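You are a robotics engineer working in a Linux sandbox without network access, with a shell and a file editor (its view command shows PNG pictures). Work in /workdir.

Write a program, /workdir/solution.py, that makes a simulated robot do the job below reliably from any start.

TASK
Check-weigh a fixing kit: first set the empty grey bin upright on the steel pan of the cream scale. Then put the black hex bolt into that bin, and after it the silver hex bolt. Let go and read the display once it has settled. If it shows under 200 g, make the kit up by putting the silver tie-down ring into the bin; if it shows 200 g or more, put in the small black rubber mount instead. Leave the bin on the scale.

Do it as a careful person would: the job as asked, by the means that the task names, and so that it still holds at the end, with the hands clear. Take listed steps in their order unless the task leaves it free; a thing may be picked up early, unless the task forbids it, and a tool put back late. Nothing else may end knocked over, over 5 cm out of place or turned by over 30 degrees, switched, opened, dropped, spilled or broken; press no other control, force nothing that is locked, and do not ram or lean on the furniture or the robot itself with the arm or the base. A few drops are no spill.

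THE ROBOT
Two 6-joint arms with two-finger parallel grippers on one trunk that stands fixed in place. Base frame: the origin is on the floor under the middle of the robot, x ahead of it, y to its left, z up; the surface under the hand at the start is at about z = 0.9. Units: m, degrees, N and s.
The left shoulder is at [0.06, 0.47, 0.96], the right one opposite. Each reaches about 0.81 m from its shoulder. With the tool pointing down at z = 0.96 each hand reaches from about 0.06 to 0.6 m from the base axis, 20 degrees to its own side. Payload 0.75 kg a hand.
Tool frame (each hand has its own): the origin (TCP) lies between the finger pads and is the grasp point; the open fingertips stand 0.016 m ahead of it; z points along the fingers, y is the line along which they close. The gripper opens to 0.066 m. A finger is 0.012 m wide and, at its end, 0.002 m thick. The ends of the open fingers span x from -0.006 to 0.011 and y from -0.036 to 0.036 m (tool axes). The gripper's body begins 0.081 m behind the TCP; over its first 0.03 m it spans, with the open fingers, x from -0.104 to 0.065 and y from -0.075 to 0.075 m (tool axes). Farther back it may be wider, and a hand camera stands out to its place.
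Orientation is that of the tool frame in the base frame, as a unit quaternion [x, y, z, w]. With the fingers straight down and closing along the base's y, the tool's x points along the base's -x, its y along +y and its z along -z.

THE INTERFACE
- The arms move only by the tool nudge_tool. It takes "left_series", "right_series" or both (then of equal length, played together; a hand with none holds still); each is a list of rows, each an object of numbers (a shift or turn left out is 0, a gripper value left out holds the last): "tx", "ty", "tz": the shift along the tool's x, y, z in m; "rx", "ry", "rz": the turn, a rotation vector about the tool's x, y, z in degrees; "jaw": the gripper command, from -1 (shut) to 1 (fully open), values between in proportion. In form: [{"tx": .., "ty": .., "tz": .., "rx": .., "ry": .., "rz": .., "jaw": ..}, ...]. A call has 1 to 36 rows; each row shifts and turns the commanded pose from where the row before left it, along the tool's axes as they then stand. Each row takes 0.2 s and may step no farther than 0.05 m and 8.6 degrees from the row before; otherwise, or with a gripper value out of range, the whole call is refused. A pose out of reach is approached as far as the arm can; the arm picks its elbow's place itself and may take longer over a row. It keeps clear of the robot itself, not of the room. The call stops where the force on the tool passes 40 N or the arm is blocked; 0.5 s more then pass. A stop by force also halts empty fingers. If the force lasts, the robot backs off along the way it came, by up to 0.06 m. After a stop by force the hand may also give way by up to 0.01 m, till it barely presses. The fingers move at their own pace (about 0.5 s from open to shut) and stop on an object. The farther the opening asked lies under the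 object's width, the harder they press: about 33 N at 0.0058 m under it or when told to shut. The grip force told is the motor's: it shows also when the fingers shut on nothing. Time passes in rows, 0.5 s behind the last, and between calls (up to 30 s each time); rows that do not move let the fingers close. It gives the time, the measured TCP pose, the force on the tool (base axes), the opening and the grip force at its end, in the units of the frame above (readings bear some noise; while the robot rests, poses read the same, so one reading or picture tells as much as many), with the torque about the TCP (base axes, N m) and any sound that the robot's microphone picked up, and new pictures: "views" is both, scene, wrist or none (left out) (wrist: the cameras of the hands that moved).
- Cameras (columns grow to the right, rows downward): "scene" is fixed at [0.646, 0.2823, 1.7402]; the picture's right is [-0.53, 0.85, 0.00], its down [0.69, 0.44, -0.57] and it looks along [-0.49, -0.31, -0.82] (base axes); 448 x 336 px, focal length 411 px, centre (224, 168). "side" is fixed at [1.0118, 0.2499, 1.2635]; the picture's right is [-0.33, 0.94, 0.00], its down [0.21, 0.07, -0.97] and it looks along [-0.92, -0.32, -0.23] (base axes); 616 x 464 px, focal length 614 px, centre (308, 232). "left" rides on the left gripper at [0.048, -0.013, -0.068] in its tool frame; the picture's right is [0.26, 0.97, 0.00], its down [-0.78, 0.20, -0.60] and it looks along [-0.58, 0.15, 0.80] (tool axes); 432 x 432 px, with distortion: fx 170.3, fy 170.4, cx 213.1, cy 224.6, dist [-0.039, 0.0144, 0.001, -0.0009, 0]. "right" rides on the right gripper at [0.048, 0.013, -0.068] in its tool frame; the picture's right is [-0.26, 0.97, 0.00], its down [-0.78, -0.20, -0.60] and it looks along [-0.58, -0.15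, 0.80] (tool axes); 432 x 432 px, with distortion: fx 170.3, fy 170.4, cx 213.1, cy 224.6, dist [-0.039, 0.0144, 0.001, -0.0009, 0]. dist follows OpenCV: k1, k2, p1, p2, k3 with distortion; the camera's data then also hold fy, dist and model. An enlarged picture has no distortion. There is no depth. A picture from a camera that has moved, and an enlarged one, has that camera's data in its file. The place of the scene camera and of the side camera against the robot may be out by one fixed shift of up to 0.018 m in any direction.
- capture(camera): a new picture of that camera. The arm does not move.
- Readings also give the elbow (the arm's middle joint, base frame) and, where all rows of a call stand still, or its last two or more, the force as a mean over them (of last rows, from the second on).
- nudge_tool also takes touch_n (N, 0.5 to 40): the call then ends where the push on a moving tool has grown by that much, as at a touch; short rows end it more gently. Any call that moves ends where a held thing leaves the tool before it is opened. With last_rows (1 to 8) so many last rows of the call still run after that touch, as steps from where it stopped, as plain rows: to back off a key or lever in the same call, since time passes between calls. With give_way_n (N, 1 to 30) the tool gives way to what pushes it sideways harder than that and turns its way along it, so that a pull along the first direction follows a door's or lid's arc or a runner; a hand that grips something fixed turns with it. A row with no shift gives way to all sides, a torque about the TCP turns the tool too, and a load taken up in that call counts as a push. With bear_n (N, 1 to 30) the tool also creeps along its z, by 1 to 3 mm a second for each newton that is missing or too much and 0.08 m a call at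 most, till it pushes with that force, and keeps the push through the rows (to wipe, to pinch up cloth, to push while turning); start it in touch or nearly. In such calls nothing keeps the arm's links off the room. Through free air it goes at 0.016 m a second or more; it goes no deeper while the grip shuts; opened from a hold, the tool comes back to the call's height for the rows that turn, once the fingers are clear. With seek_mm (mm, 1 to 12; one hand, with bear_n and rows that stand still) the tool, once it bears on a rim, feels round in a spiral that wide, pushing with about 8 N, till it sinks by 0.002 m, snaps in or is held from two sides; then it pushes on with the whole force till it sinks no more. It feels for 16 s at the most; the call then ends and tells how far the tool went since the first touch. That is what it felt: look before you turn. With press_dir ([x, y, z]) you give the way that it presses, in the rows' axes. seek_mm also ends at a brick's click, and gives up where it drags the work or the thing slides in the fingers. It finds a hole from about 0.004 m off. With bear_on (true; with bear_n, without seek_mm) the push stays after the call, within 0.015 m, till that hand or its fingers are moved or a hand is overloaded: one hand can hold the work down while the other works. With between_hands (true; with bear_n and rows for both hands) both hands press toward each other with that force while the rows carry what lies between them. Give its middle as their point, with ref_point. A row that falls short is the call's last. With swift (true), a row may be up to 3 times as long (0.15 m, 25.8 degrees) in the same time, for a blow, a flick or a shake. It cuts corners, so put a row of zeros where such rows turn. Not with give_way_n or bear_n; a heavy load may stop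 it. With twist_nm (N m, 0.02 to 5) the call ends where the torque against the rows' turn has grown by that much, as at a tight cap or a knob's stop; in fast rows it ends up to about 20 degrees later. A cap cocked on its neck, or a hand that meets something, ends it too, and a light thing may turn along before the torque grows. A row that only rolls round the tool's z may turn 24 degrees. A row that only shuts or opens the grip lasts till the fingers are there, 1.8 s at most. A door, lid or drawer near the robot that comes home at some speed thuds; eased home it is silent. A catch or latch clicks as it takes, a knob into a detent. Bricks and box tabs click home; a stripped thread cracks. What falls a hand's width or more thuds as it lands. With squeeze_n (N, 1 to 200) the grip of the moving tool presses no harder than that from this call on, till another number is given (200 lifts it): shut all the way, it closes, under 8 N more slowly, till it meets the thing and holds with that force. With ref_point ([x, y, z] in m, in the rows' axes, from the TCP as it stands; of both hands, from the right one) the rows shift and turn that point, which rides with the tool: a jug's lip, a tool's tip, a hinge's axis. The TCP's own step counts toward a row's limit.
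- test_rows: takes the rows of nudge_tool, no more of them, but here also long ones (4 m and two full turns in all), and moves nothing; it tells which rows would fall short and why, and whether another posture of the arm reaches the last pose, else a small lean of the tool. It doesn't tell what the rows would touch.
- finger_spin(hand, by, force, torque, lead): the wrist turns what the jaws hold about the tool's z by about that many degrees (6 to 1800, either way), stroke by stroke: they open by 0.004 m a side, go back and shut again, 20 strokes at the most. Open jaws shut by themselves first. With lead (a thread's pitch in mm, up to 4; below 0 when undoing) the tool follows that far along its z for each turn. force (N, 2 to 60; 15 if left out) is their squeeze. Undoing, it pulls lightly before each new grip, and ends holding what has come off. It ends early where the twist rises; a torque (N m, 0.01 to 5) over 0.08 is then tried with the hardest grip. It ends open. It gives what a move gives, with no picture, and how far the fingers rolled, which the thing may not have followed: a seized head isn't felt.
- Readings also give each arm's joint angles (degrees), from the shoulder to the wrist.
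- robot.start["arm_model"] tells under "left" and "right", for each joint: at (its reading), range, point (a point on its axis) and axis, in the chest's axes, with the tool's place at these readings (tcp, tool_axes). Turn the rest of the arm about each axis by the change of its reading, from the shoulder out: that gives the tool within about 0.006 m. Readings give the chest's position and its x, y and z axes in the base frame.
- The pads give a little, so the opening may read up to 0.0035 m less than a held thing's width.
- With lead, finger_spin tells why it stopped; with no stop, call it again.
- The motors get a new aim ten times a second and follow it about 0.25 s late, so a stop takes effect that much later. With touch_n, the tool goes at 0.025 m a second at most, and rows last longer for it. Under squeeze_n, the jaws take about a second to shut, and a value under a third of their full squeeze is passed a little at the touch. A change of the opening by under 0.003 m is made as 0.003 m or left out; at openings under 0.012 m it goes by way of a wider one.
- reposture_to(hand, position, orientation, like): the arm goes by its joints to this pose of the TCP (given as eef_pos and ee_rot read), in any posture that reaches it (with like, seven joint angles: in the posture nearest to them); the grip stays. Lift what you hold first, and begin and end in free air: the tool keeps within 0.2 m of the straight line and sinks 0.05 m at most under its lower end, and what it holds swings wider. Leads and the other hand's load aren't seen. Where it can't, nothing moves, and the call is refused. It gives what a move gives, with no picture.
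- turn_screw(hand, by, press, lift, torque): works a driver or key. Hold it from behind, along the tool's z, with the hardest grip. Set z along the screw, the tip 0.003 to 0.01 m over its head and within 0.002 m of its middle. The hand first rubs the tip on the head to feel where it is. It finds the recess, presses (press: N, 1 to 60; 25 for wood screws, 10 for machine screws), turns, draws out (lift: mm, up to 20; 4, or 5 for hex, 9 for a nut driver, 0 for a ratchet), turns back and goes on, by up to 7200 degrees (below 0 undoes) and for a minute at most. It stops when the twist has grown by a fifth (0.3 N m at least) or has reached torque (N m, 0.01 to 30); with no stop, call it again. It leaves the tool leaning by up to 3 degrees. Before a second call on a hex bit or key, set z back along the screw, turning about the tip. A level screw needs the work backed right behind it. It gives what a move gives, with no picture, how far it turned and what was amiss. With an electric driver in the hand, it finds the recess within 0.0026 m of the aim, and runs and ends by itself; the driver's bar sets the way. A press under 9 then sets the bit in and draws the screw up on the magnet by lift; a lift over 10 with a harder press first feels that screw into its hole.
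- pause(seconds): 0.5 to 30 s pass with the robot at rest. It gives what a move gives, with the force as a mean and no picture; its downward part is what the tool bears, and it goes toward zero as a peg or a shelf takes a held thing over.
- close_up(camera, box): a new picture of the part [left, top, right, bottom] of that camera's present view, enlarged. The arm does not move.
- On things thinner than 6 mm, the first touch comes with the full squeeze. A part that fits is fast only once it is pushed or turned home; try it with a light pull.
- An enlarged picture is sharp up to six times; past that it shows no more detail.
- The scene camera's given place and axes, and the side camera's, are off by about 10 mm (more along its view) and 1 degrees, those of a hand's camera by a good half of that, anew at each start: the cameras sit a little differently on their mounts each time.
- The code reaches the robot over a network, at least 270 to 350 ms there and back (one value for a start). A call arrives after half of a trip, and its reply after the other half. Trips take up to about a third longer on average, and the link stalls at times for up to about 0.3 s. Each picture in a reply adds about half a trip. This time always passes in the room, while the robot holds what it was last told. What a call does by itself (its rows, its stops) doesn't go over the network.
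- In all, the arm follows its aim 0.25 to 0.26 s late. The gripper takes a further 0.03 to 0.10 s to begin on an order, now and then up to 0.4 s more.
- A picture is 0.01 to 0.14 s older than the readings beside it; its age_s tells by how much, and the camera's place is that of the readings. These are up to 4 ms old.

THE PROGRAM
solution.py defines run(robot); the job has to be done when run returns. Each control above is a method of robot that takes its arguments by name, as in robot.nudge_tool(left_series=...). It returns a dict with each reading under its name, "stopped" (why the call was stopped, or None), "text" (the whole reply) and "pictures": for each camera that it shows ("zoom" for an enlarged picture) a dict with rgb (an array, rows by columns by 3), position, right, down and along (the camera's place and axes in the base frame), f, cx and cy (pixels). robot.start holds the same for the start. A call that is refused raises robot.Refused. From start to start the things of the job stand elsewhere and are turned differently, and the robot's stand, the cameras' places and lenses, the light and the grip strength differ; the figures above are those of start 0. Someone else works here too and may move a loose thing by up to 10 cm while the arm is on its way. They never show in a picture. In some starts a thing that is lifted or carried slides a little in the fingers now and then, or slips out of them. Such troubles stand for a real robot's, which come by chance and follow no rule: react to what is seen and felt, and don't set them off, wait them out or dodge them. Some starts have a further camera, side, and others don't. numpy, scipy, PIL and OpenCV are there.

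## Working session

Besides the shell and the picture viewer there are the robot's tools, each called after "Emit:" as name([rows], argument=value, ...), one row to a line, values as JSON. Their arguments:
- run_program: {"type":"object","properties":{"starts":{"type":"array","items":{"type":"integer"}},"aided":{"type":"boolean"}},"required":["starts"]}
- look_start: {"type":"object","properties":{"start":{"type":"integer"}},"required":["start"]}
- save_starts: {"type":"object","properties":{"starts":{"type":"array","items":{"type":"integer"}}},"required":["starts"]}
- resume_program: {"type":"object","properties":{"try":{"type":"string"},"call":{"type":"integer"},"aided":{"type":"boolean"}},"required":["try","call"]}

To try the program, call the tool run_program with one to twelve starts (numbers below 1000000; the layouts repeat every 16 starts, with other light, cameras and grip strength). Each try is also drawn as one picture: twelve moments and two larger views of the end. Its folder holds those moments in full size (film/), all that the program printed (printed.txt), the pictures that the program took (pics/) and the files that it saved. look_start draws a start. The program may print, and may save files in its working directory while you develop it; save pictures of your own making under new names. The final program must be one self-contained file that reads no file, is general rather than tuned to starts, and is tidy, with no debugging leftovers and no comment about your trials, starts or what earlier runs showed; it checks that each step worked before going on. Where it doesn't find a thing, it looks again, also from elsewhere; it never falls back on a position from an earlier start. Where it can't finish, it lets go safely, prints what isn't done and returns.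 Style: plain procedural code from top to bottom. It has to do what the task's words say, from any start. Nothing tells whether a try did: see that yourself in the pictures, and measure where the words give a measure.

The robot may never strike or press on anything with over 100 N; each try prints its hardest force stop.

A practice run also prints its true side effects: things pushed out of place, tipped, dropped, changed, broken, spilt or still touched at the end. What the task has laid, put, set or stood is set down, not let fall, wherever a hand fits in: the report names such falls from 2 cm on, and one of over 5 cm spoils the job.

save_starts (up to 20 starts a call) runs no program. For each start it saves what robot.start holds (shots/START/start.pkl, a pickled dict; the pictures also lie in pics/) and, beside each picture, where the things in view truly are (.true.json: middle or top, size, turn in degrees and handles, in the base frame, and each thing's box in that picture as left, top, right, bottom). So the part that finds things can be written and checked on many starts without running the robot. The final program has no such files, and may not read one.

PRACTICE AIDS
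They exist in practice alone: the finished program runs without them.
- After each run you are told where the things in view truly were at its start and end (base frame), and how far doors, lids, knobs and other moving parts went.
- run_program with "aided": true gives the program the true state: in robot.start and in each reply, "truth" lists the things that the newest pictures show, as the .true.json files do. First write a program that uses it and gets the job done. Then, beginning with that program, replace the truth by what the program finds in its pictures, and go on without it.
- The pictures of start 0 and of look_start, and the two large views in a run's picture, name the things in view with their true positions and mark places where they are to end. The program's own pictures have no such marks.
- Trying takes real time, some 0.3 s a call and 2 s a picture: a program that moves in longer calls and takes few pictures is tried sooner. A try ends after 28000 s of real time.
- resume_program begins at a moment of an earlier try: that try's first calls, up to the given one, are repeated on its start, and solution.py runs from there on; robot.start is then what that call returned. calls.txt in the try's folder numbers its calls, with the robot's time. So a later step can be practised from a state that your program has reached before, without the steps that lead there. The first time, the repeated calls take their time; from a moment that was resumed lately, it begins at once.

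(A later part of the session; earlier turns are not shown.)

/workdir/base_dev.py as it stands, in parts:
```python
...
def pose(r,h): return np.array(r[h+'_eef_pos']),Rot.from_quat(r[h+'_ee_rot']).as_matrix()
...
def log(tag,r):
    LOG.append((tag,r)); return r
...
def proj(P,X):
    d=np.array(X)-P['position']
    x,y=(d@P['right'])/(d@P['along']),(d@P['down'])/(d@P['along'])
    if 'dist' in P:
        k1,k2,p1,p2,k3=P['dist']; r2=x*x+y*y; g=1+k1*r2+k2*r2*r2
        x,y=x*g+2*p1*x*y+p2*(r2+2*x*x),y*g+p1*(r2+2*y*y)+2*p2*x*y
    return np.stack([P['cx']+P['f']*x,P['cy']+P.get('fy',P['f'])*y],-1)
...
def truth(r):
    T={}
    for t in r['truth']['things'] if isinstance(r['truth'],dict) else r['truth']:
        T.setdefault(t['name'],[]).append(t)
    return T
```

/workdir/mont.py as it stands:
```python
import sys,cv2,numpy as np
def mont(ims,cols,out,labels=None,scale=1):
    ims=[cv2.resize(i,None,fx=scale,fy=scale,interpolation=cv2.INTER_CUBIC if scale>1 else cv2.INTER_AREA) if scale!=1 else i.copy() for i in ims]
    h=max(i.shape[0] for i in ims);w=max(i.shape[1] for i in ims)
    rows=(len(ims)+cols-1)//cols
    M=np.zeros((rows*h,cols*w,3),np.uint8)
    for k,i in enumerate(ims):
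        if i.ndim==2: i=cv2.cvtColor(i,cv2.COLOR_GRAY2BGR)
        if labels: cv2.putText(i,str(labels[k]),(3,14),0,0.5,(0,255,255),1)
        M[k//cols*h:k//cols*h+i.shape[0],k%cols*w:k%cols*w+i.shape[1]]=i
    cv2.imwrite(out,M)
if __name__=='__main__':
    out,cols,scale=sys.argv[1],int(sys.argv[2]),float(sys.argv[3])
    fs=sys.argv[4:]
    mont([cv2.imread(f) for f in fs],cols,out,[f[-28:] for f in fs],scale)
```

```bash
cd /workdir; python3 mont.py tmp/a.png 5 0.6 $(ls runs/005_start5/pics/*_right.png | tail -n +2); cat > g2.py <<'E'
from base_dev import *
from mont import mont
ims=[]
for s in (0,5,8,15):
    st=pickle.load(open(f'shots/{s}/start.pkl','rb'))
    for h in ('right','left'):
        P=st['pictures'][h]; p,R=pose(st,h)
        im=(255*(P['rgb'][160:270,110:320,::-1]/255.)**0.6).astype(np.uint8)
        im=cv2.resize(im,None,fx=3,fy=3,interpolation=cv2.INTER_CUBIC)
        for y in(-.033,.033):
            for x in (-0.006,0.006):
                u,v=proj(P,p+R@[x,y,0.016]); cv2.circle(im,(int((u-110)*3),int((v-160)*3)),2,(0,0,255) if x<0 else (0,255,0),-1)
        ims.append(im)
mont(ims,2,'tmp/b.png')
E
python3 g2.py
```

```text
(no output)
```

View /workdir/tmp/a.png

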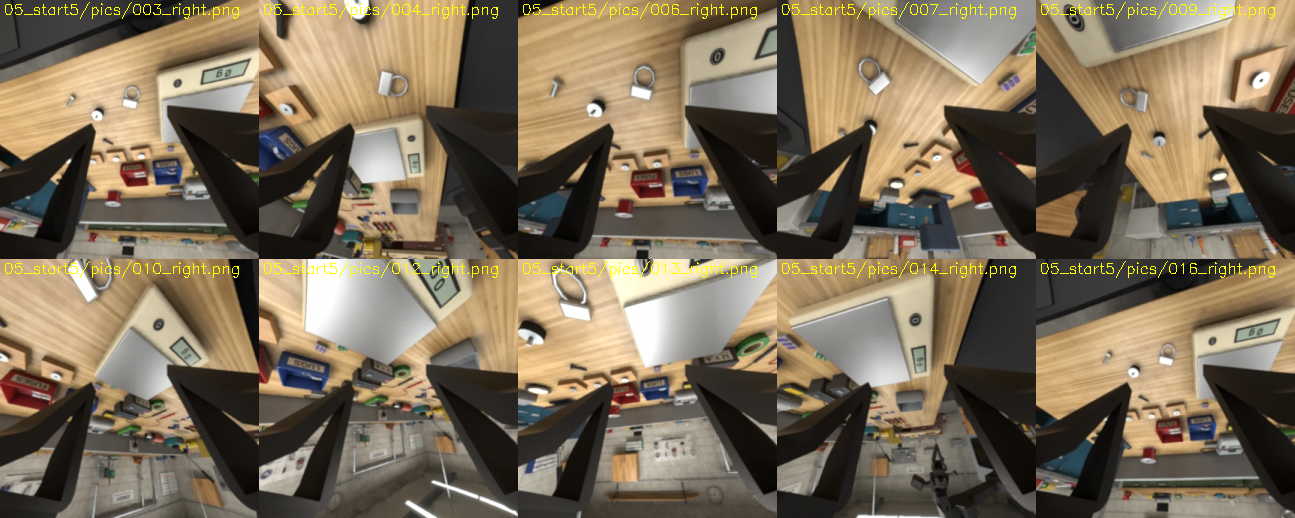

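View /workdir/tmp/b.png

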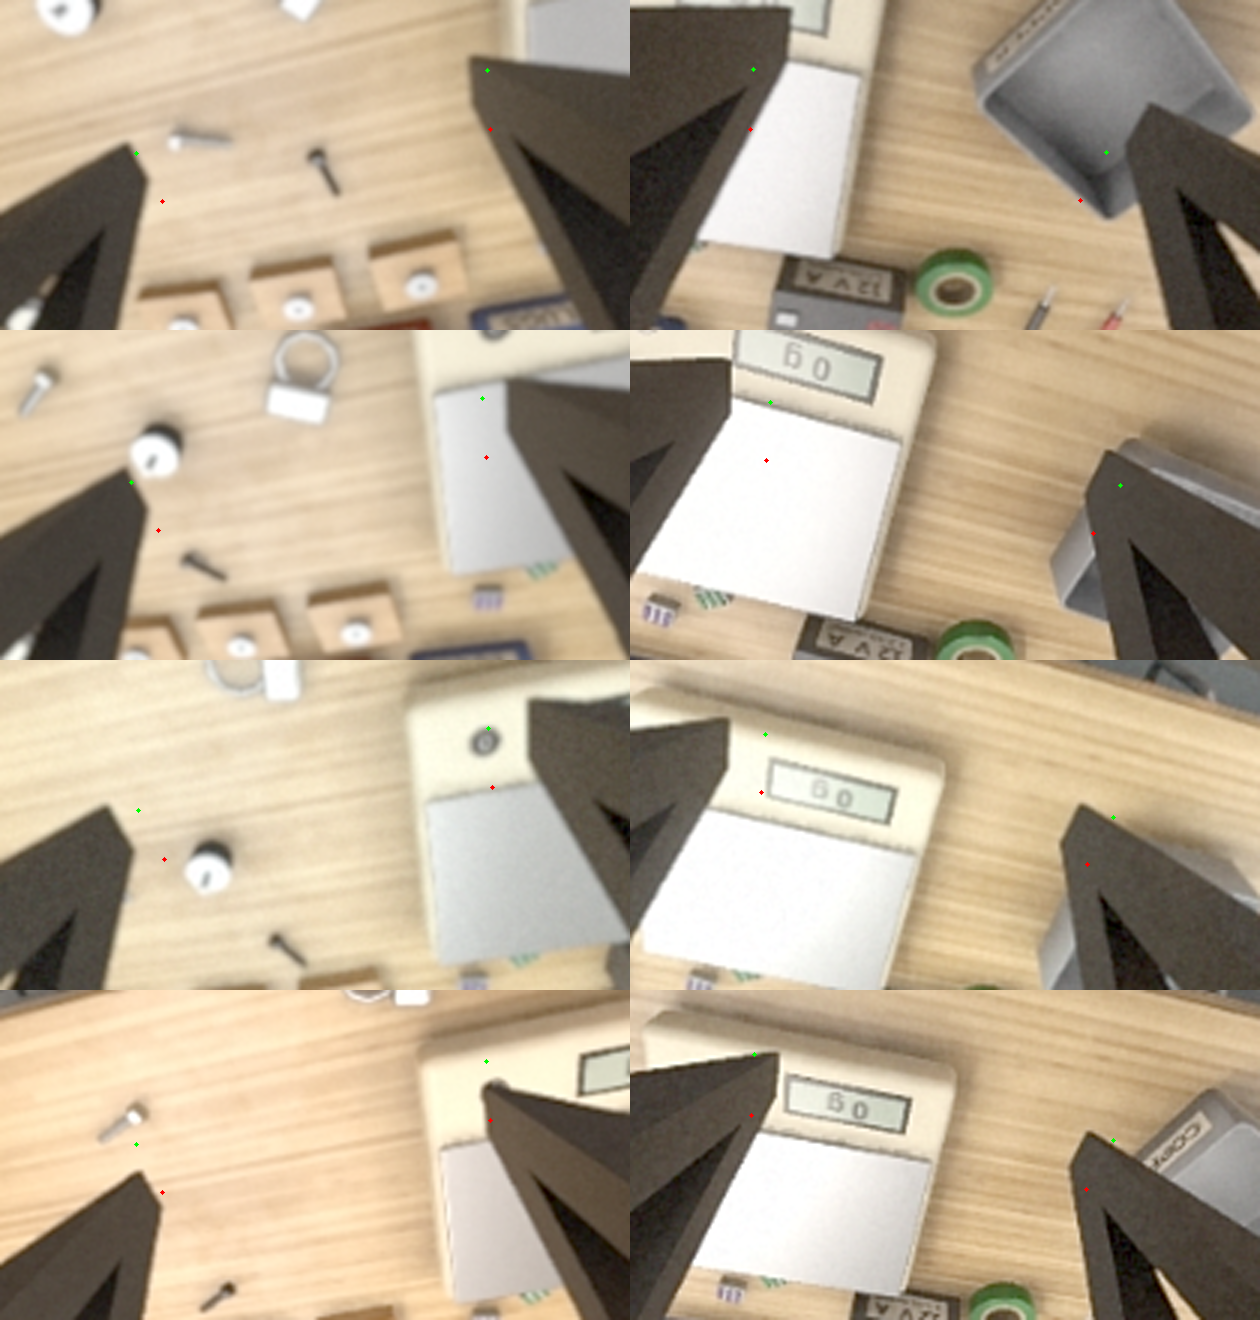

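```bash
cd /workdir; cat > g3.py <<'E'
from base_dev import *
from mont import mont
ims=[]
for s in (1,3,8,9,13,14):
    st=pickle.load(open(f'shots/{s}/start.pkl','rb'))
    for h in ('scene','right','left'):
        im=cv2.GaussianBlur(st['pictures'][h]['rgb'].astype(np.float32),(0,0),0.7)
        c=(im[...,0]-im[...,2])/(im.sum(2)+40)
        ims.append(cv2.applyColorMap(np.clip((c+0.1)/0.4*255,0,255).astype(np.uint8),cv2.COLORMAP_TURBO)[:336,:432])
mont(ims,3,'tmp/b.png',scale=0.8)
E
python3 g3.py
```

```text
(no output)
```

View /workdir/tmp/b.png

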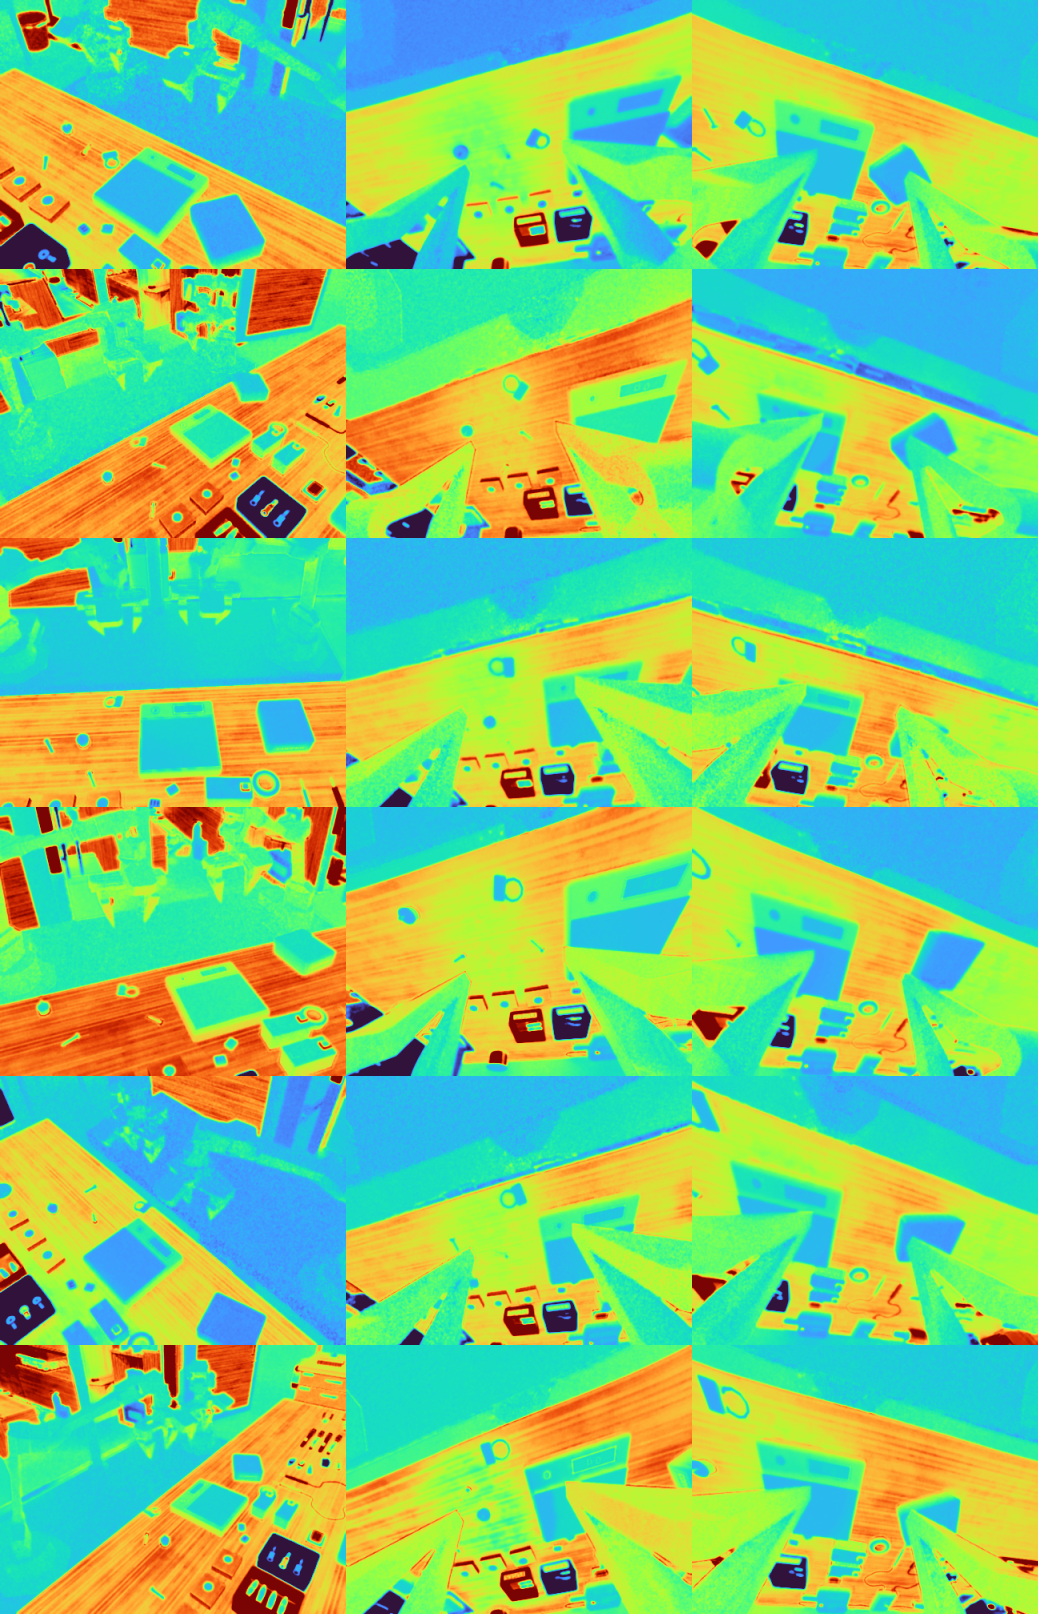

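```bash
cd /workdir; cat > g4.py <<'E'
from base_dev import *
from mont import mont
from scipy.optimize import least_squares
from scipy import ndimage as ni
data=[]
def sdf(rgb):
    g=cv2.GaussianBlur(rgb.max(2).astype(np.float32),(0,0),0.5)
    g=cv2.resize(g,None,fx=2,fy=2,interpolation=cv2.INTER_CUBIC)
    m=g<0.42*np.percentile(g[300:450,300:560],50)
    m=ni.binary_fill_holes(m)
    return (ni.distance_transform_edt(~m)-ni.distance_transform_edt(m))/2
for k,s in enumerate((0,1,5,7)):
    L=pickle.load(open(f'runs/005_start{s}/log.pkl','rb'))
    for h in('right','left'):
        rs=[r for t,r in L if t=='go_'+h and h in r['pictures']]
        mx=np.percentile([r['pictures'][h]['rgb'] for r in rs],75,axis=0)
        r=L[0][1]; data.append((len(data),r['pictures'][h],pose(r,h),0.066,sdf(mx),mx.astype(np.uint8)))
L=pickle.load(open('runs/003_start0/log.pkl','rb'))
for t,r in L:
    if t=='jaw' and 0.02<r['right_grip_width']<0.05:
        data.append((0,r['pictures']['right'],pose(r,'right'),r['right_grip_width'],sdf(r['pictures']['right']['rgb']),r['pictures']['right']['rgb']))
def finger(q,w,s):
    x0,x1,xa,xb,t,yi,zt=q
    return np.array([[x,s*(w/2+yi+y),zt] for x in(x0,x1) for y in(0,0.002)]+[[x,s*(w/2+yi+y),-0.02] for x in(xa,xb) for y in(0,t)])
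def sil(P,pR,q,w,m):
    out=[]
    for s in(-1,1):
        F=finger(q,w,s); uv=proj(P,pR[0]+(F-m)@pR[1].T)
        tip=uv[:4].mean(0)
        a=[];
        # upper and lower silhouette edges: pick of two candidates each
        for cand,sg in (((2,6),(3,7)),-1),(((0,4),(1,5)),1):
            best=None
            for i,j in cand:
                d=uv[j]-uv[i]; n=np.array([-d[1],d[0]])/np.linalg.norm(d)
                if n@(uv[i]-uv.mean(0))<0:n=-n
                ex=np.max((uv-uv[i])@n)
                if best is None or ex<best[0]: best=(ex,i,j)
            _,i,j=best
            f=np.linspace(0.1,0.8,8)[:,None]
            a.append(proj(P,pR[0]+(F[i]*(1-f)+F[j]*f-m)@pR[1].T))
        f=np.linspace(0.3,0.7,5)[:,None]
        a.append(uv[0]*(1-f)+uv[2]*f)
        out+=a
    return np.concatenate(out)
def res(x):
    q=x[:7];M=x[7:].reshape(-1,3);o=[M.ravel()/0.005*0.5,[(q[6]-0.016)/0.0001,(q[0]+q[1])/0.0005]]
    for k,P,pR,w,D,_ in data:
        uv=sil(P,pR,q,w,M[k]); o.append(ni.map_coordinates(D,[uv[:,1]*2+.5,uv[:,0]*2+.5],order=1))
    return np.concatenate(o)
x=np.r_[-0.0045,0.0045,-0.018,0.018,0.012,0,0.016,np.zeros(24)]
sol=least_squares(res,x,x_scale=0.001,diff_step=None,loss='soft_l1')
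x=sol.x;print(x[:7],x[7:].reshape(-1,3),np.std(res(x)))
ims=[]
for k,P,pR,w,D,im in data:
    im=cv2.resize((255*(im[130:330,70:360,::-1]/255.)**0.6).astype(np.uint8),None,fx=2,fy=2)
    for u,v in sil(P,pR,x[:7],w,x[7:].reshape(-1,3)[k]): cv2.circle(im,(int((u-70)*2+1),int((v-130)*2+1)),1,(0,0,255),-1)
    ims.append(im)
mont([ims[i] for i in(0,1,4,5,8,9)],3,'tmp/b.png',scale=0.8)
E
python3 g4.py
```

```text
[-0.0048  0.0047 -0.0115  0.0128  0.0153  0.0018  0.016 ] [[-0.0005  0.0027 -0.0074]
 [-0.0096 -0.0047 -0.0082]
 [-0.004   0.0017 -0.0064]
 [ 0.0025 -0.0015 -0.0063]
 [-0.0041 -0.0021  0.001 ]
 [-0.0057  0.0064 -0.0036]
 [-0.006   0.0022  0.0025]
 [-0.0093  0.0011 -0.0112]] 0.7277911237905189
```

View /workdir/tmp/b.png

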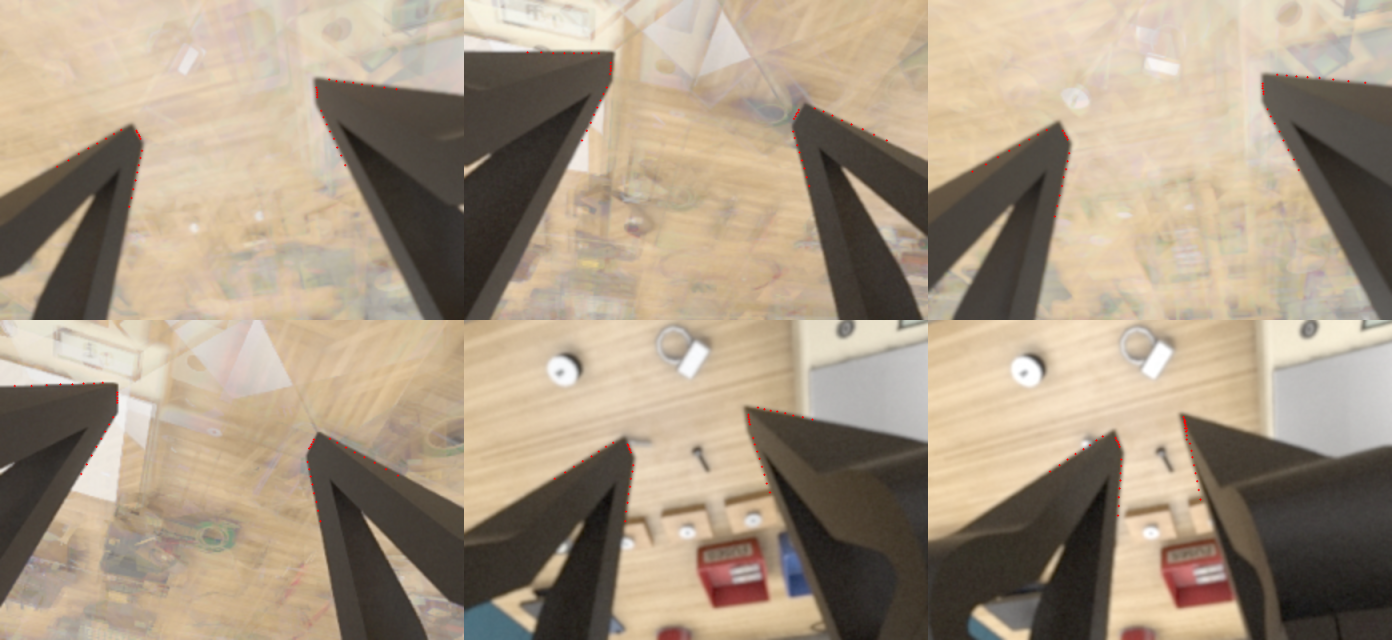

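```bash
cd /workdir; cat > per1.py <<'E'
import cv2
import numpy as np
from scipy import ndimage
from scipy.optimize import least_squares
from scipy.spatial.transform import Rotation

TABLE_Z = 0.9
PAN_TOP, PAN_HALF, PAN_X = 0.041, np.array([0.065, 0.085]), 0.025
DISPLAY, DISPLAY_HALF = np.array([-0.073, 0.028, 0.034]), np.array([0.013, 0.037])
BIN_HALF, BIN_HEIGHT = np.array([0.055, 0.065]), 0.05
TIP = 0.016

def turn(axis, degrees):
    return Rotation.from_euler(axis, degrees, degrees=True).as_matrix()

def project(pic, points):
    d = np.asarray(points, float) - pic["position"]
    depth = np.maximum(d @ pic["along"], 1e-3)
    x, y = d @ pic["right"] / depth, d @ pic["down"] / depth
    if "dist" in pic:
        k1, k2, p1, p2, k3 = pic["dist"]
        r2 = np.minimum(x * x + y * y, 4.0)
        gain = 1 + r2 * (k1 + r2 * (k2 + r2 * k3))
        x, y = (x * gain + 2 * p1 * x * y + p2 * (r2 + 2 * x * x),
                y * gain + 2 * p2 * x * y + p1 * (r2 + 2 * y * y))
    return np.stack([pic["cx"] - 0.5 + pic["f"] * x, pic["cy"] - 0.5 + pic.get("fy", pic["f"]) * y], -1)

def sample(image, uv, outside=0.0):
    uv = np.clip(uv, -1e4, 1e4).astype(np.float32)
    flat = uv.reshape(uv.shape[0], -1, 2)
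    out = cv2.remap(image, flat[..., 0], flat[..., 1], cv2.INTER_LINEAR, borderValue=(outside,) * 4)
    return out.reshape(uv.shape[:-1] + image.shape[2:])

def finger_corners(width, side, z):
    back = TIP - z
    inner = width / 2 + 0.001
    return np.array([[x, side * y, z] for x in (-0.0048 - 0.186 * back, 0.0048 + 0.222 * back)
                     for y in (inner, inner + 0.002 + 0.37 * back)])

def edge_points(edges, spacing):
    points, ways, signs = [], [], []
    for a, b, sign in edges:
        a, b = np.array(a, float), np.array(b, float)
        n = max(4, int(np.linalg.norm(b - a) / spacing))
        points.append(a + np.linspace(0.08, 0.92, n)[:, None] * (b - a))
        ways.append(np.tile((b - a) / np.linalg.norm(b - a), (n, 1)))
        signs.append(np.full(n, sign))
    return np.concatenate(points), np.concatenate(ways), np.concatenate(signs)

def fit_edges(pic, edges, place, rot, spread, reaches, spacing=0.004):
    points, ways, signs = edge_points(edges, spacing)
    rgb = pic["rgb"].astype(np.float32)
    image = cv2.GaussianBlur(np.dstack([np.log(rgb.mean(2) + 12), 4 * (rgb[..., 0] - rgb[..., 2]) / (rgb.sum(2) + 60)]), (0, 0), 0.8)
    clear = pic.get("clear", np.ones(rgb.shape[:2], np.float32))
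    x = np.zeros(6)

    def posed(x):
        return place + x[:3] * spread[:3], Rotation.from_rotvec(x[3:] * spread[3:], degrees=True).as_matrix() @ rot

    for reach in reaches:
        p, r = posed(x)
        uv = project(pic, p + points @ r.T)
        along = project(pic, p + (points + 0.001 * ways) @ r.T) - uv
        along /= np.linalg.norm(along, axis=1, keepdims=True) + 1e-9
        normal = along[:, ::-1] * [1, -1]
        steps = np.arange(-reach - 1, reach + 1.1, 0.5)
        grid = uv[:, None, None] + steps[:, None, None] * normal[:, None, None] + np.arange(-2, 3)[:, None] * along[:, None, None]
        seen = sample(clear, grid).min((1, 2)) > 0.9
        profile = sample(image, grid).mean(2)
        slope = profile[:, 4:] - profile[:, :-4]
        strength = np.where(signs[:, None] == 0, np.linalg.norm(slope, axis=2), slope[..., 0] * signs[:, None])
        peak = (strength[:, 1:-1] >= strength[:, 2:]) & (strength[:, 1:-1] >= strength[:, :-2])
        offsets = steps[3:-3]
        merit = np.where(peak, np.sqrt(np.maximum(strength[:, 1:-1], 0)), 0) * np.exp(-0.5 * (offsets / reach) ** 2)
        best = merit.argmax(1)
        good = seen & (merit.max(1) > 0.2)
        if good.sum() < 12:
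            return None
        target = (uv + offsets[best, None] * normal)[good]

        def misfit(x):
            p, r = posed(x)
            return ((project(pic, p + points[good] @ r.T) - target) * normal[good]).sum(1)

        soft = max(0.6, reach / 4)
        x = least_squares(lambda x: np.r_[np.sign(m := misfit(x)) * np.sqrt(np.log1p((m / soft) ** 2)), x], x, max_nfev=15).x
    p, r = posed(x)
    return {"place": p, "rot": r, "support": (np.abs(misfit(x)) < 1.2).sum() / max(seen.sum(), 1), "seen": seen.mean(),
            "dbg": (project(pic, p + points @ r.T), target)}

def rectangle(centre, half, z):
    return [np.array([centre[0] + a * half[0], centre[1] + b * half[1], z]) for a, b in ((-1, -1), (1, -1), (1, 1), (-1, 1))]

def scale_edges(eye):
    edges = []
    pan = rectangle((PAN_X, 0), PAN_HALF, PAN_TOP)
    for a, b in zip(pan, pan[1:] + pan[:1]):
        facing = np.cross(b - a, [0, 0, 1]) @ (eye - a) > 0
        drop = [0, 0, 0.0075 if facing else 0.0005]
        edges.append((a - drop, b - drop, 0))
    for shrink, sign in ((0, -1), (0.0028, 1)):
        frame = rectangle(DISPLAY, DISPLAY_HALF - shrink, DISPLAY[2])
        edges += [(a, b, sign) for a, b in zip(frame, frame[1:] + frame[:1])]
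    return edges

def finger_edges(width):
    edges = []
    for side in (-1, 1):
        tip, base = finger_corners(width, side, TIP), finger_corners(width, side, -0.015)
        edges += [(base[0], tip[0], side), (tip[0], tip[2], side), (tip[3], base[3], side)]
    return edges

def calibrate_mount(pic, tcp, rot, width):
    points, ways, signs = edge_points(finger_edges(width), 0.004)
    light = np.log(cv2.GaussianBlur(pic["rgb"].astype(np.float32).mean(2), (0, 0), 1.5) + 12)
    uv = project(pic, tcp + points @ rot.T)
    along = project(pic, tcp + (points + 0.001 * ways) @ rot.T) - uv
    out = 3 * signs[:, None] * along[:, ::-1] * [1, -1] / np.linalg.norm(along, axis=1, keepdims=True)
    shifts = np.stack(np.meshgrid(*[np.arange(-0.022, 0.0221, 0.002)] * 3), -1).reshape(-1, 1, 3)
    uv = project(pic, tcp + (points + shifts) @ rot.T)
    score = np.minimum(sample(light, uv + out) - sample(light, uv - out), 1).mean(1)
    fit = fit_edges(pic, finger_edges(width), tcp + rot @ shifts[score.argmax(), 0], rot, np.array([0.005] * 3 + [0.01] * 3), (5, 3, 2), 0.002)
    return fit, score.max()

def finger_mask(pic, tcp, rot, width):
    clear = np.ones(pic["rgb"].shape[:2], np.uint8)
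    for side in (-1, 1):
        corners = np.concatenate([finger_corners(width, side, z) for z in np.linspace(TIP, -0.06, 8)])
        cv2.fillConvexPoly(clear, cv2.convexHull(project(pic, tcp + corners @ rot.T).astype(np.int32)), 0)
    return cv2.erode(clear, np.ones((5, 5), np.uint8)).astype(np.float32)
E
cat > g5.py <<'E'
from per1 import *
from base_dev import pose,truth
import pickle,sys
from mont import mont
np.set_printoptions(precision=1,suppress=True,linewidth=200)
ims=[]
def draw(P,fit):
    im=P['rgb'][...,::-1].copy(); im=(im*(0.5+0.5*P.get('clear',np.ones(im.shape[:2]))[...,None])).astype(np.uint8)
    if fit:
        for u,v in fit['dbg'][0]: cv2.circle(im,(int(np.clip(u+.5,-9,999)),int(np.clip(v+.5,-9,999))),1,(0,0,255),-1)
    return im
for s in (0,1,5,7):
    L=pickle.load(open(f'runs/005_start{s}/log.pkl','rb'))
    c=np.array(truth(L[0][1])['parts scale'][0]['centre']);c[2]=0.9
    for h in('right','left'):
        r=L[0][1];p,R=pose(r,h)
        fit,sc=calibrate_mount(r['pictures'][h],p,R,0.066)
        m=R.T@(p-fit['place']); print(s,h,'mount',m*1000,round(sc,2),round(fit['support'],2))
        for r in [r]+[r for t,r in L if t=='go_'+h and h in r['pictures']]:
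            P=dict(r['pictures'][h]);p,R=pose(r,h);P['position']=P['position']+R@m
            P['clear']=finger_mask(P,p,R,0.066)
            best=None
            for dx in(-.012,0,.012):
              for dy in(-.012,0,.012):
                fit=fit_edges(P,scale_edges(P['position']-c),c+[dx,dy,0],np.eye(3),np.array([0.02]*3+[4]*3),(14,10,6,4,3,2))
                if fit and(best is None or fit['support']*fit['seen']>best['support']*best['seen']):best=fit
            fit=best
            if s==5: ims.append(draw(P,fit))
            if fit and fit['seen']>0.55 and fit['support']>0.7:
                E=fit['rot'].T; pt=c+E@(p-fit['place'])
                e=Rotation.from_matrix(E).as_rotvec(degrees=True)
                print('   ',np.array(r[h+'_joint angles'])[[0,1,3,4,5,6]].round(0),'dp',(pt-p)*1000,'E',e,'Etool',R.T@e,round(fit['seen'],2),round(fit['support'],2))
mont(ims,6,'tmp/b.png',scale=0.7)
E
time python3 g5.py
```

```text
0 right mount [-1.4  2.2 -5.2] 0.96 0.97
    [ 49.   3.  72.   0. 106.  49.] dp [-14.4   8.4  10. ] E [-2.2 -1.2 -1. ] Etool [ 2.2 -1.2  1. ] 0.67 0.92
    [ 54.   8.  68.   0. 104.  54.] dp [2.2 9.6 7.5] E [-3.   0.7  1.6] Etool [ 3.   0.7 -1.6] 0.68 0.85
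    [ 49.  12.  77.  -0.  91. -41.] dp [5.  4.8 0.4] E [-1.1  1.   0.8] Etool [-1.   1.1 -0.8] 0.85 0.83
    [54.  9. 79. -2. 74.  4.] dp [ 0.2  6.8 -5.4] E [-1.2  0.1  0. ] Etool [ 0.6  1.  -0.2] 0.88 0.88
    [57. 14. 75. -5. 57.  8.] dp [-4.2  2.6 -9.3] E [-0.5 -0.5 -0.3] Etool [ 0.8  0.1 -0.1] 0.92 0.79
    [ 66.  15.  75. -28.  78.  69.] dp [ 11.   -0.6 -12.2] E [1.9 2.1 1. ] Etool [-2.2  2.1  0.1] 0.69 0.87
    [ 47.   9.  83.  22.  66. -48.] dp [ 5.   1.5 -3.4] E [-0.1  1.2  0.4] Etool [-1.2  0.1  0.3] 0.96 0.82
    [ 55.   8.  68.  -0. 103.  54.] dp [ -1.    6.2 -11.4] E [ 0.5 -0.2  0.8] Etool [-0.5 -0.2 -0.8] 0.74 0.96
0 left mount [-10.3  -4.5  -6.5] 0.88 0.91
    [ 49.  12.  76.   0.  90. -41.] dp [ 1.5  2.  -6.7] E [-0.1  2.3  0.3] Etool [ 2.2 -0.1 -0.3] 0.89 0.9
    [53.  9. 79. -1. 74.  4.] dp [ -0.4  -0.5 -11.5] E [1.2 0.5 0.6] Etool [-0.6  1.2 -0.4] 0.85 0.87
    [57. 14. 74. -4. 58.  8.] dp [  5.4   3.3 -15.6] E [ 1.1  0.9 -0.1] Etool [0.1 1.4 0.1] 0.62 0.95
    [ 47.   9.  83.  22.  66. -48.] dp [ -0.   -2.5 -10.3] E [ 0.2  0.1 -0.2] Etool [0.2 0.2 0.1] 0.93 0.81
1 right mount [-4.7  1.1 -4.1] 0.9 0.94
    [ 49.   1.  74.   0. 106.  49.] dp [-9.7 17.2 28.3] E [-3.8 -1.2  3.1] Etool [ 3.9 -1.2 -3. ] 0.61 0.9
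    [ 54.   7.  69.  -0. 104.  54.] dp [-12.5  22.1 -21.7] E [ 0.6 -4.   1.9] Etool [-0.6 -4.  -1.9] 0.7 0.77
    [ 49.  12.  76.   0.  90. -41.] dp [2.7 7.3 5.3] E [-0.7  0.2  3.6] Etool [-0.2  0.7 -3.6] 0.82 0.85
    [49. 13. 77.  0. 90. 49.] dp [-43.   28.3  -7.1] E [ -5.2 -20.4  -0.4] Etool [  5.2 -20.3   0.3] 0.57 0.88
    [54.  9. 79. -1. 74.  4.] dp [-0.1  7.5 -2.5] E [-0.2 -0.7  3.4] Etool [-0.4 -0.3 -3.4] 0.85 0.94
    [57. 14. 74. -5. 58.  8.] dp [-7.   6.5 -6.3] E [-0.1 -2.6  2. ] Etool [ 0.6 -1.6 -2.8] 0.81 0.84
    [ 66.  15.  74. -28.  78.  68.] dp [-1.6  6.3 -8.2] E [-0.2  0.3  3.7] Etool [-1.8  0.3 -3.3] 0.73 0.83
    [ 47.   9.  83.  21.  66. -48.] dp [-4.   5.8 -4.2] E [ 1.2 -2.7  1. ] Etool [ 1.8 -1.2 -2.2] 0.98 0.82
    [ 54.   8.  68.  -0. 104.  54.] dp [-11.8   7.6 -37.2] E [ 5.1 -5.9  3.6] Etool [-5.  -6.  -3.5] 0.69 0.83
1 left mount [ 1.5 -1.5 -4.5] 0.92 0.96
    [ 61.  32.  28.   0. 121.  61.] dp [ -4.   15.8 -21. ] E [-5.4 -1.2 -0.7] Etool [ 5.4 -1.2  0.7] 0.84 0.95
    [ 54.   7.  69.   0. 103.  54.] dp [-17.1 -13.2  -3.7] E [ 2.3 -2.9  2.4] Etool [-2.3 -3.  -2.4] 0.72 0.98
    [ 49.  12.  77.   0.  90. -41.] dp [ 1.1  1.2 -4.8] E [-1.   2.3  1.5] Etool [ 2.3 -1.  -1.5] 0.84 0.91
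    [49. 12. 77.  0. 90. 48.] dp [-19.   -8.7   7.1] E [ 3.1 -5.3  2.6] Etool [-3.1 -5.3 -2.5] 0.57 0.71
    [54.  8. 80. -1. 74.  4.] dp [-2.6 -2.5 -7.9] E [-0.4  0.7  1.9] Etool [ 0.2  0.2 -2. ] 0.9 0.85
    [57. 14. 75. -4. 58.  8.] dp [  2.9  -0.1 -11.2] E [-1.1  1.1  1. ] Etool [ 0.7 -0.2 -1.7] 0.68 0.91
    [ 47.   9.  83.  22.  66. -48.] dp [-1.5 -2.8 -6.5] E [-0.5  0.8  1.5] Etool [-0.1 -0.5 -1.7] 0.97 0.84
    [ 54.   7.  69.   0. 104.  54.] dp [-17.9 -13.7  -4.6] E [ 2.2 -3.3  2.2] Etool [-2.3 -3.3 -2.2] 0.78 0.98
5 right mount [-4.8 -2.4  3. ] 0.97 0.97
    [ 60.  11.  61.   0. 109.  60.] dp [ -0.4   0.4 -33.5] E [-0.3 -6.6  2. ] Etool [ 0.3 -6.6 -1.9] 0.7 0.92
    [ 55.  10.  67.   0. 104.  55.] dp [-7.2  8.5 -7.5] E [-4.7 -5.7  1. ] Etool [ 4.7 -5.7 -0.9] 0.76 0.9
    [ 49.  12.  77.   0.  90. -41.] dp [8.3 2.8 0.6] E [-4.4 -1.6  3.2] Etool [ 1.6  4.4 -3.2] 0.85 0.85
    [53.  9. 79. -1. 74.  4.] dp [ 4.1  4.6 -6.7] E [-4.1 -2.6  2.6] Etool [ 3.6  1.5 -3.9] 0.83 0.91
    [57. 14. 75. -4. 57.  8.] dp [ -4.1   6.  -11.7] E [-3.6 -4.2  1.4] Etool [ 3.8  0.1 -4.3] 0.8 0.83
    [ 66.  15.  74. -28.  78.  68.] dp [ 3.5  5.5 -6.7] E [-2.8 -3.4  1.2] Etool [ 1.8 -3.4 -2.4] 0.62 0.97
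    [ 47.   9.  83.  22.  66. -48.] dp [  3.6   0.9 -10.8] E [-3.1 -1.5  3.4] Etool [-0.4  3.1 -3.7] 0.95 0.79
    [ 54.   8.  68.   0. 104.  54.] dp [-7.2  8.6 -8.6] E [-4.6 -5.8  1.1] Etool [ 4.6 -5.7 -1.1] 0.77 0.89
5 left mount [-6.4  6.3 -1.7] 0.89 1.0
    [ 60.  21.  46.   0. 114.  60.] dp [ -8.9   1.5 -21.4] E [-5.   2.1 -0.7] Etool [5.  2.  0.8] 0.73 0.94
    [ 54.   7.  69.   0. 104.  54.] dp [-12.5  -6.6 -12.8] E [-4.4  3.   3. ] Etool [ 4.4  3.  -3. ] 0.64 0.97
    [ 49.  12.  77.   0.  90. -40.] dp [-7.7 -1.1 -6. ] E [-4.1  4.6  4.1] Etool [ 4.6 -4.  -4.2] 0.8 0.88
    [49. 12. 77.  0. 90. 48.] dp [-21.6 -10.9  10.9] E [-0.  -1.2  4.8] Etool [ 0.  -1.2 -4.8] 0.69 0.75
    [53.  8. 79. -1. 74.  4.] dp [-7.6 -3.4 -6.7] E [-3.7  4.2  3.8] Etool [ 4.1 -0.1 -5.4] 0.91 0.83
    [57. 13. 75. -4. 57.  8.] dp [ 1.2  1.6 -9.6] E [-4.1  5.3  2.6] Etool [ 4.1  0.2 -6. ] 0.63 0.94
    [ 66.  15.  75. -28.  78.  68.] dp [ -4.9   1.9 -18.2] E [-4.5  3.9  3.2] Etool [ 2.2  3.9 -5.1] 0.87 0.75
    [ 47.   9.  83.  21.  66. -47.] dp [-3.7 -2.9 -0.5] E [-3.6  3.7  3.7] Etool [ 1.4 -3.5 -5.1] 0.95 0.79
    [ 54.   8.  68.   0. 104.  54.] dp [-12.7  -7.3 -13. ] E [-4.4  2.9  2.7] Etool [ 4.4  2.9 -2.8] 0.63 0.97
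7 right mount [-6.6  1.6  4. ] 0.97 0.94
    [ 60.  12.  60.   0. 109.  60.] dp [  0.2   2.8 -32. ] E [ 0.8 -7.1  6.3] Etool [-0.8 -7.2 -6.3] 0.67 0.96
    [ 55.  10.  67.   0. 104.  55.] dp [  1.    6.1 -13.5] E [-1.7 -4.3  5.4] Etool [ 1.8 -4.4 -5.3] 0.72 0.92
    [ 49.  12.  77.   0.  90. -41.] dp [ 8.3  2.4 -2.3] E [-3.  -2.1  7.1] Etool [ 2.1  2.9 -7.1] 0.84 0.89
    [53.  8. 80. -1. 74.  4.] dp [ 3.1  8.  -7.4] E [-3.6 -4.7  6.7] Etool [ 3.5 -0.3 -8.2] 0.8 0.95
    [57. 14. 74. -4. 57.  8.] dp [ -6.2  11.1 -10.3] E [-4.1 -7.1  5. ] Etool [ 3.8 -1.4 -8.7] 0.74 0.84
    [ 66.  15.  75. -27.  78.  68.] dp [11.4  7.  -5.3] E [-2.6 -2.6  6.1] Etool [-0.8 -2.6 -6.6] 0.61 0.98
    [ 47.   9.  83.  22.  66. -48.] dp [ -3.5   7.7 -13.5] E [-2.7 -6.2  5. ] Etool [ 2.9  2.6 -7.5] 0.97 0.81
    [ 54.   8.  68.   0. 104.  54.] dp [  4.3   6.8 -10. ] E [-2.2 -3.6  5.8] Etool [ 2.2 -3.6 -5.8] 0.76 0.95
7 left mount [-10.1   1.1  -9.4] 0.83 1.0
    [ 60.  14.  56.   0. 110.  60.] dp [ -1.7   3.1 -31.6] E [-1.9 -5.3 -0.3] Etool [ 1.9 -5.3  0.3] 0.57 0.91
    [ 54.   7.  69.   0. 104.  54.] dp [-19.4 -15.  -10. ] E [ 4.4 -7.6  3.1] Etool [-4.4 -7.7 -3.1] 0.63 0.95
    [ 49.  12.  77.   0.  90. -41.] dp [ 0.6 -1.3 -8.5] E [ 0.5 -1.7  1.8] Etool [-1.7  0.5 -1.8] 0.9 0.89
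    [53.  8. 80. -1. 74.  4.] dp [ -2.1  -5.8 -10.7] E [ 1.4 -2.8  1.8] Etool [-3.5 -0.8 -0.7] 0.86 0.86
    [ 66.  15.  74. -28.  78.  69.] dp [  3.2 -10.2 -11.8] E [ 1.3 -3.3  1.2] Etool [-1.7 -3.3 -0.4] 0.72 0.75
    [ 47.   9.  83.  22.  66. -48.] dp [ -2.7  -5.2 -13.2] E [ 1.  -2.3  1.9] Etool [-2.9  1.  -0.4] 0.93 0.81
    [ 54.   8.  68.  -0. 104.  54.] dp [ -6.1  -7.3 -20. ] E [ 1.  -4.1  2.6] Etool [-1.  -4.1 -2.6] 0.66 0.95
real	0m54.516s
user	0m54.379s
sys	0m0.206s
```

View /workdir/tmp/b.png

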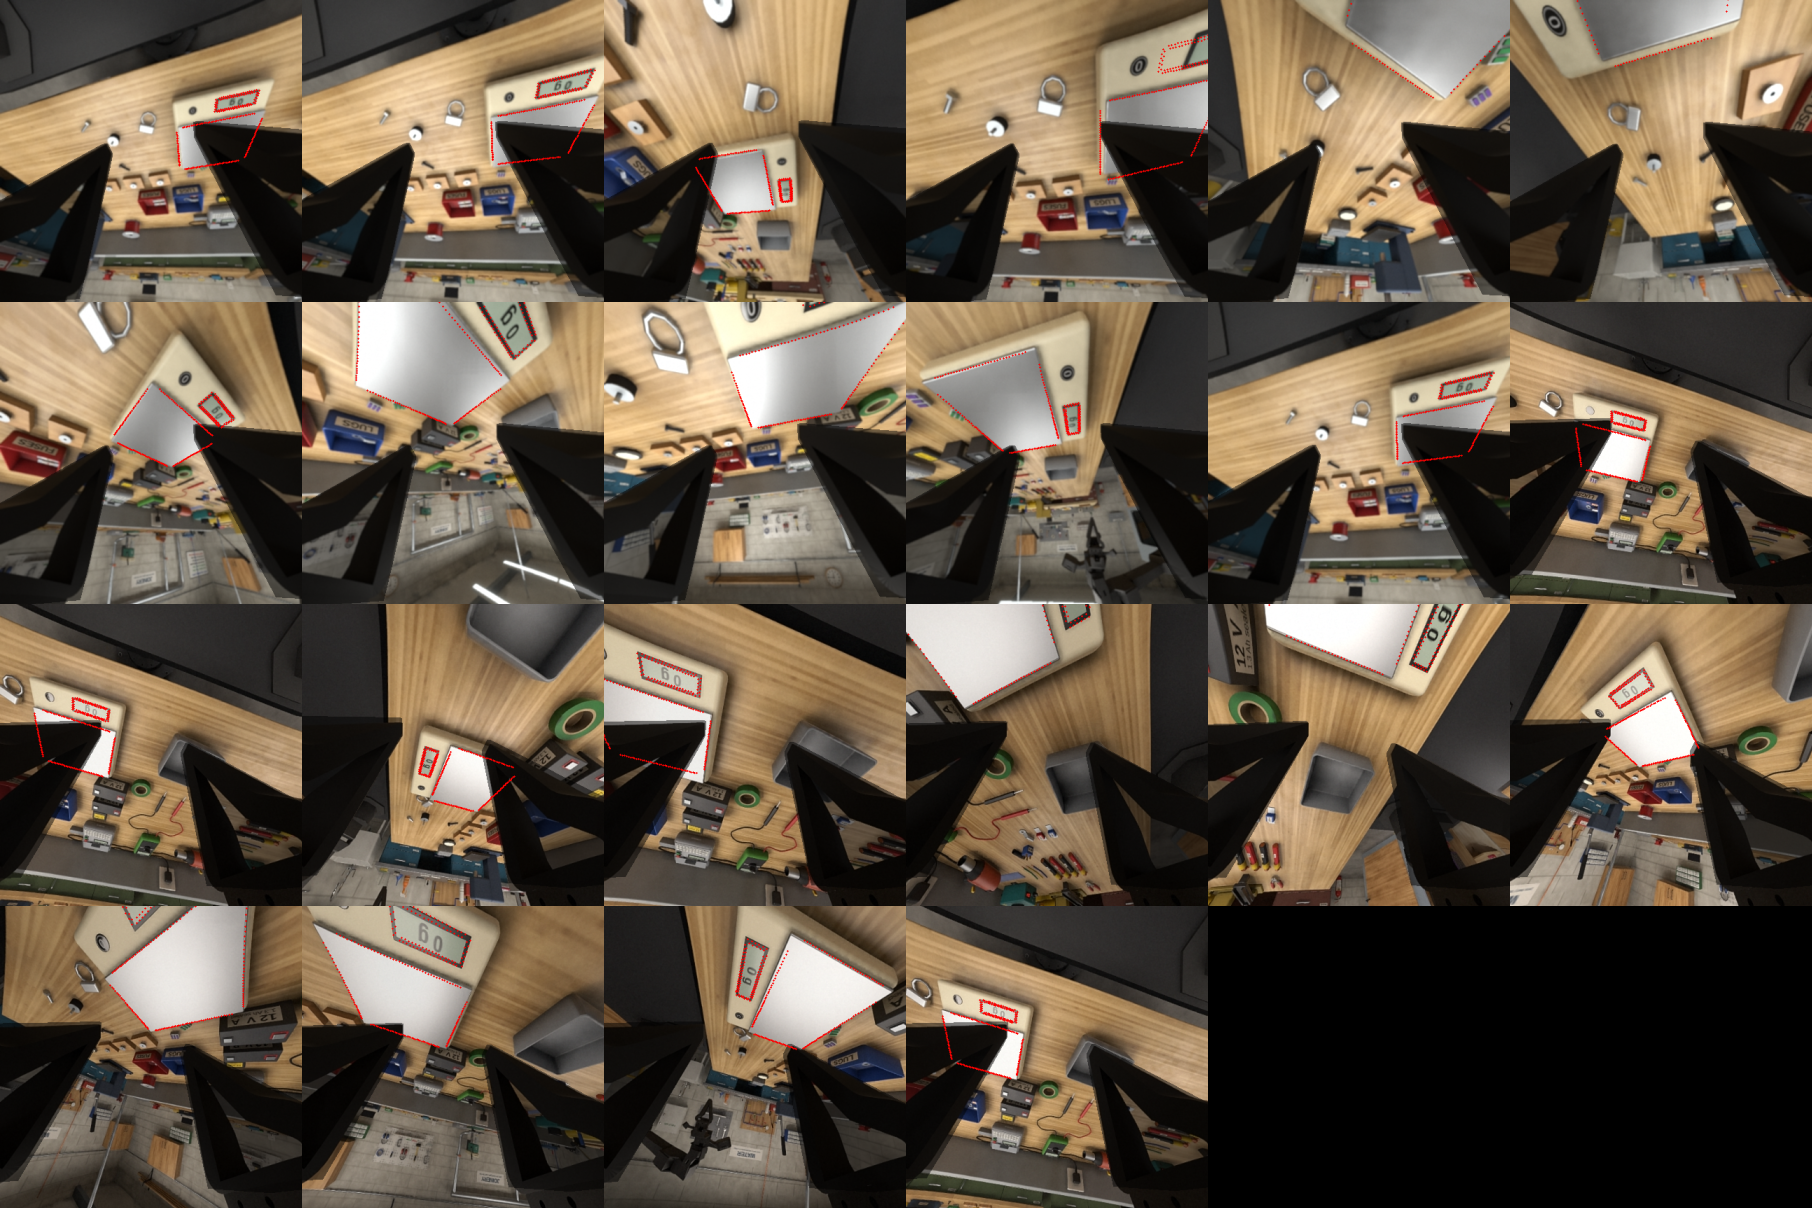

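```bash
cd /workdir; cat > g6.py <<'E'
from per1 import *
import pickle
from mont import mont
L=pickle.load(open('runs/004_start8/log.pkl','rb'))
Z=[r['pictures']['zoom'] for t,r in L if t.startswith('zoom')]
L=pickle.load(open('runs/005_start5/log.pkl','rb'))
R=[r['pictures']['right'] for t,r in L if t=='go_right' and 'right' in r['pictures']]
Lf=[r['pictures']['left'] for t,r in L if t=='go_left' and 'left' in r['pictures']]
ims=[]
for im in (Z[1]['rgb'][100:420,50:550],cv2.resize(R[5]['rgb'][60:220,130:380],None,fx=2,fy=2),cv2.resize(Lf[8]['rgb'][20:220,120:370],None,fx=2,fy=2)[:320]):
    f=cv2.GaussianBlur(im.astype(np.float32),(0,0),0.7)
    c=(f[...,0]-f[...,2])/(f.sum(2)+40)
    ims+=[im[...,::-1].copy(),cv2.applyColorMap(np.clip((c+0.05)/0.3*255,0,255).astype(np.uint8),cv2.COLORMAP_TURBO)]
mont(ims,2,'tmp/b.png')
E
python3 g6.py
```

```text
(no output)
```

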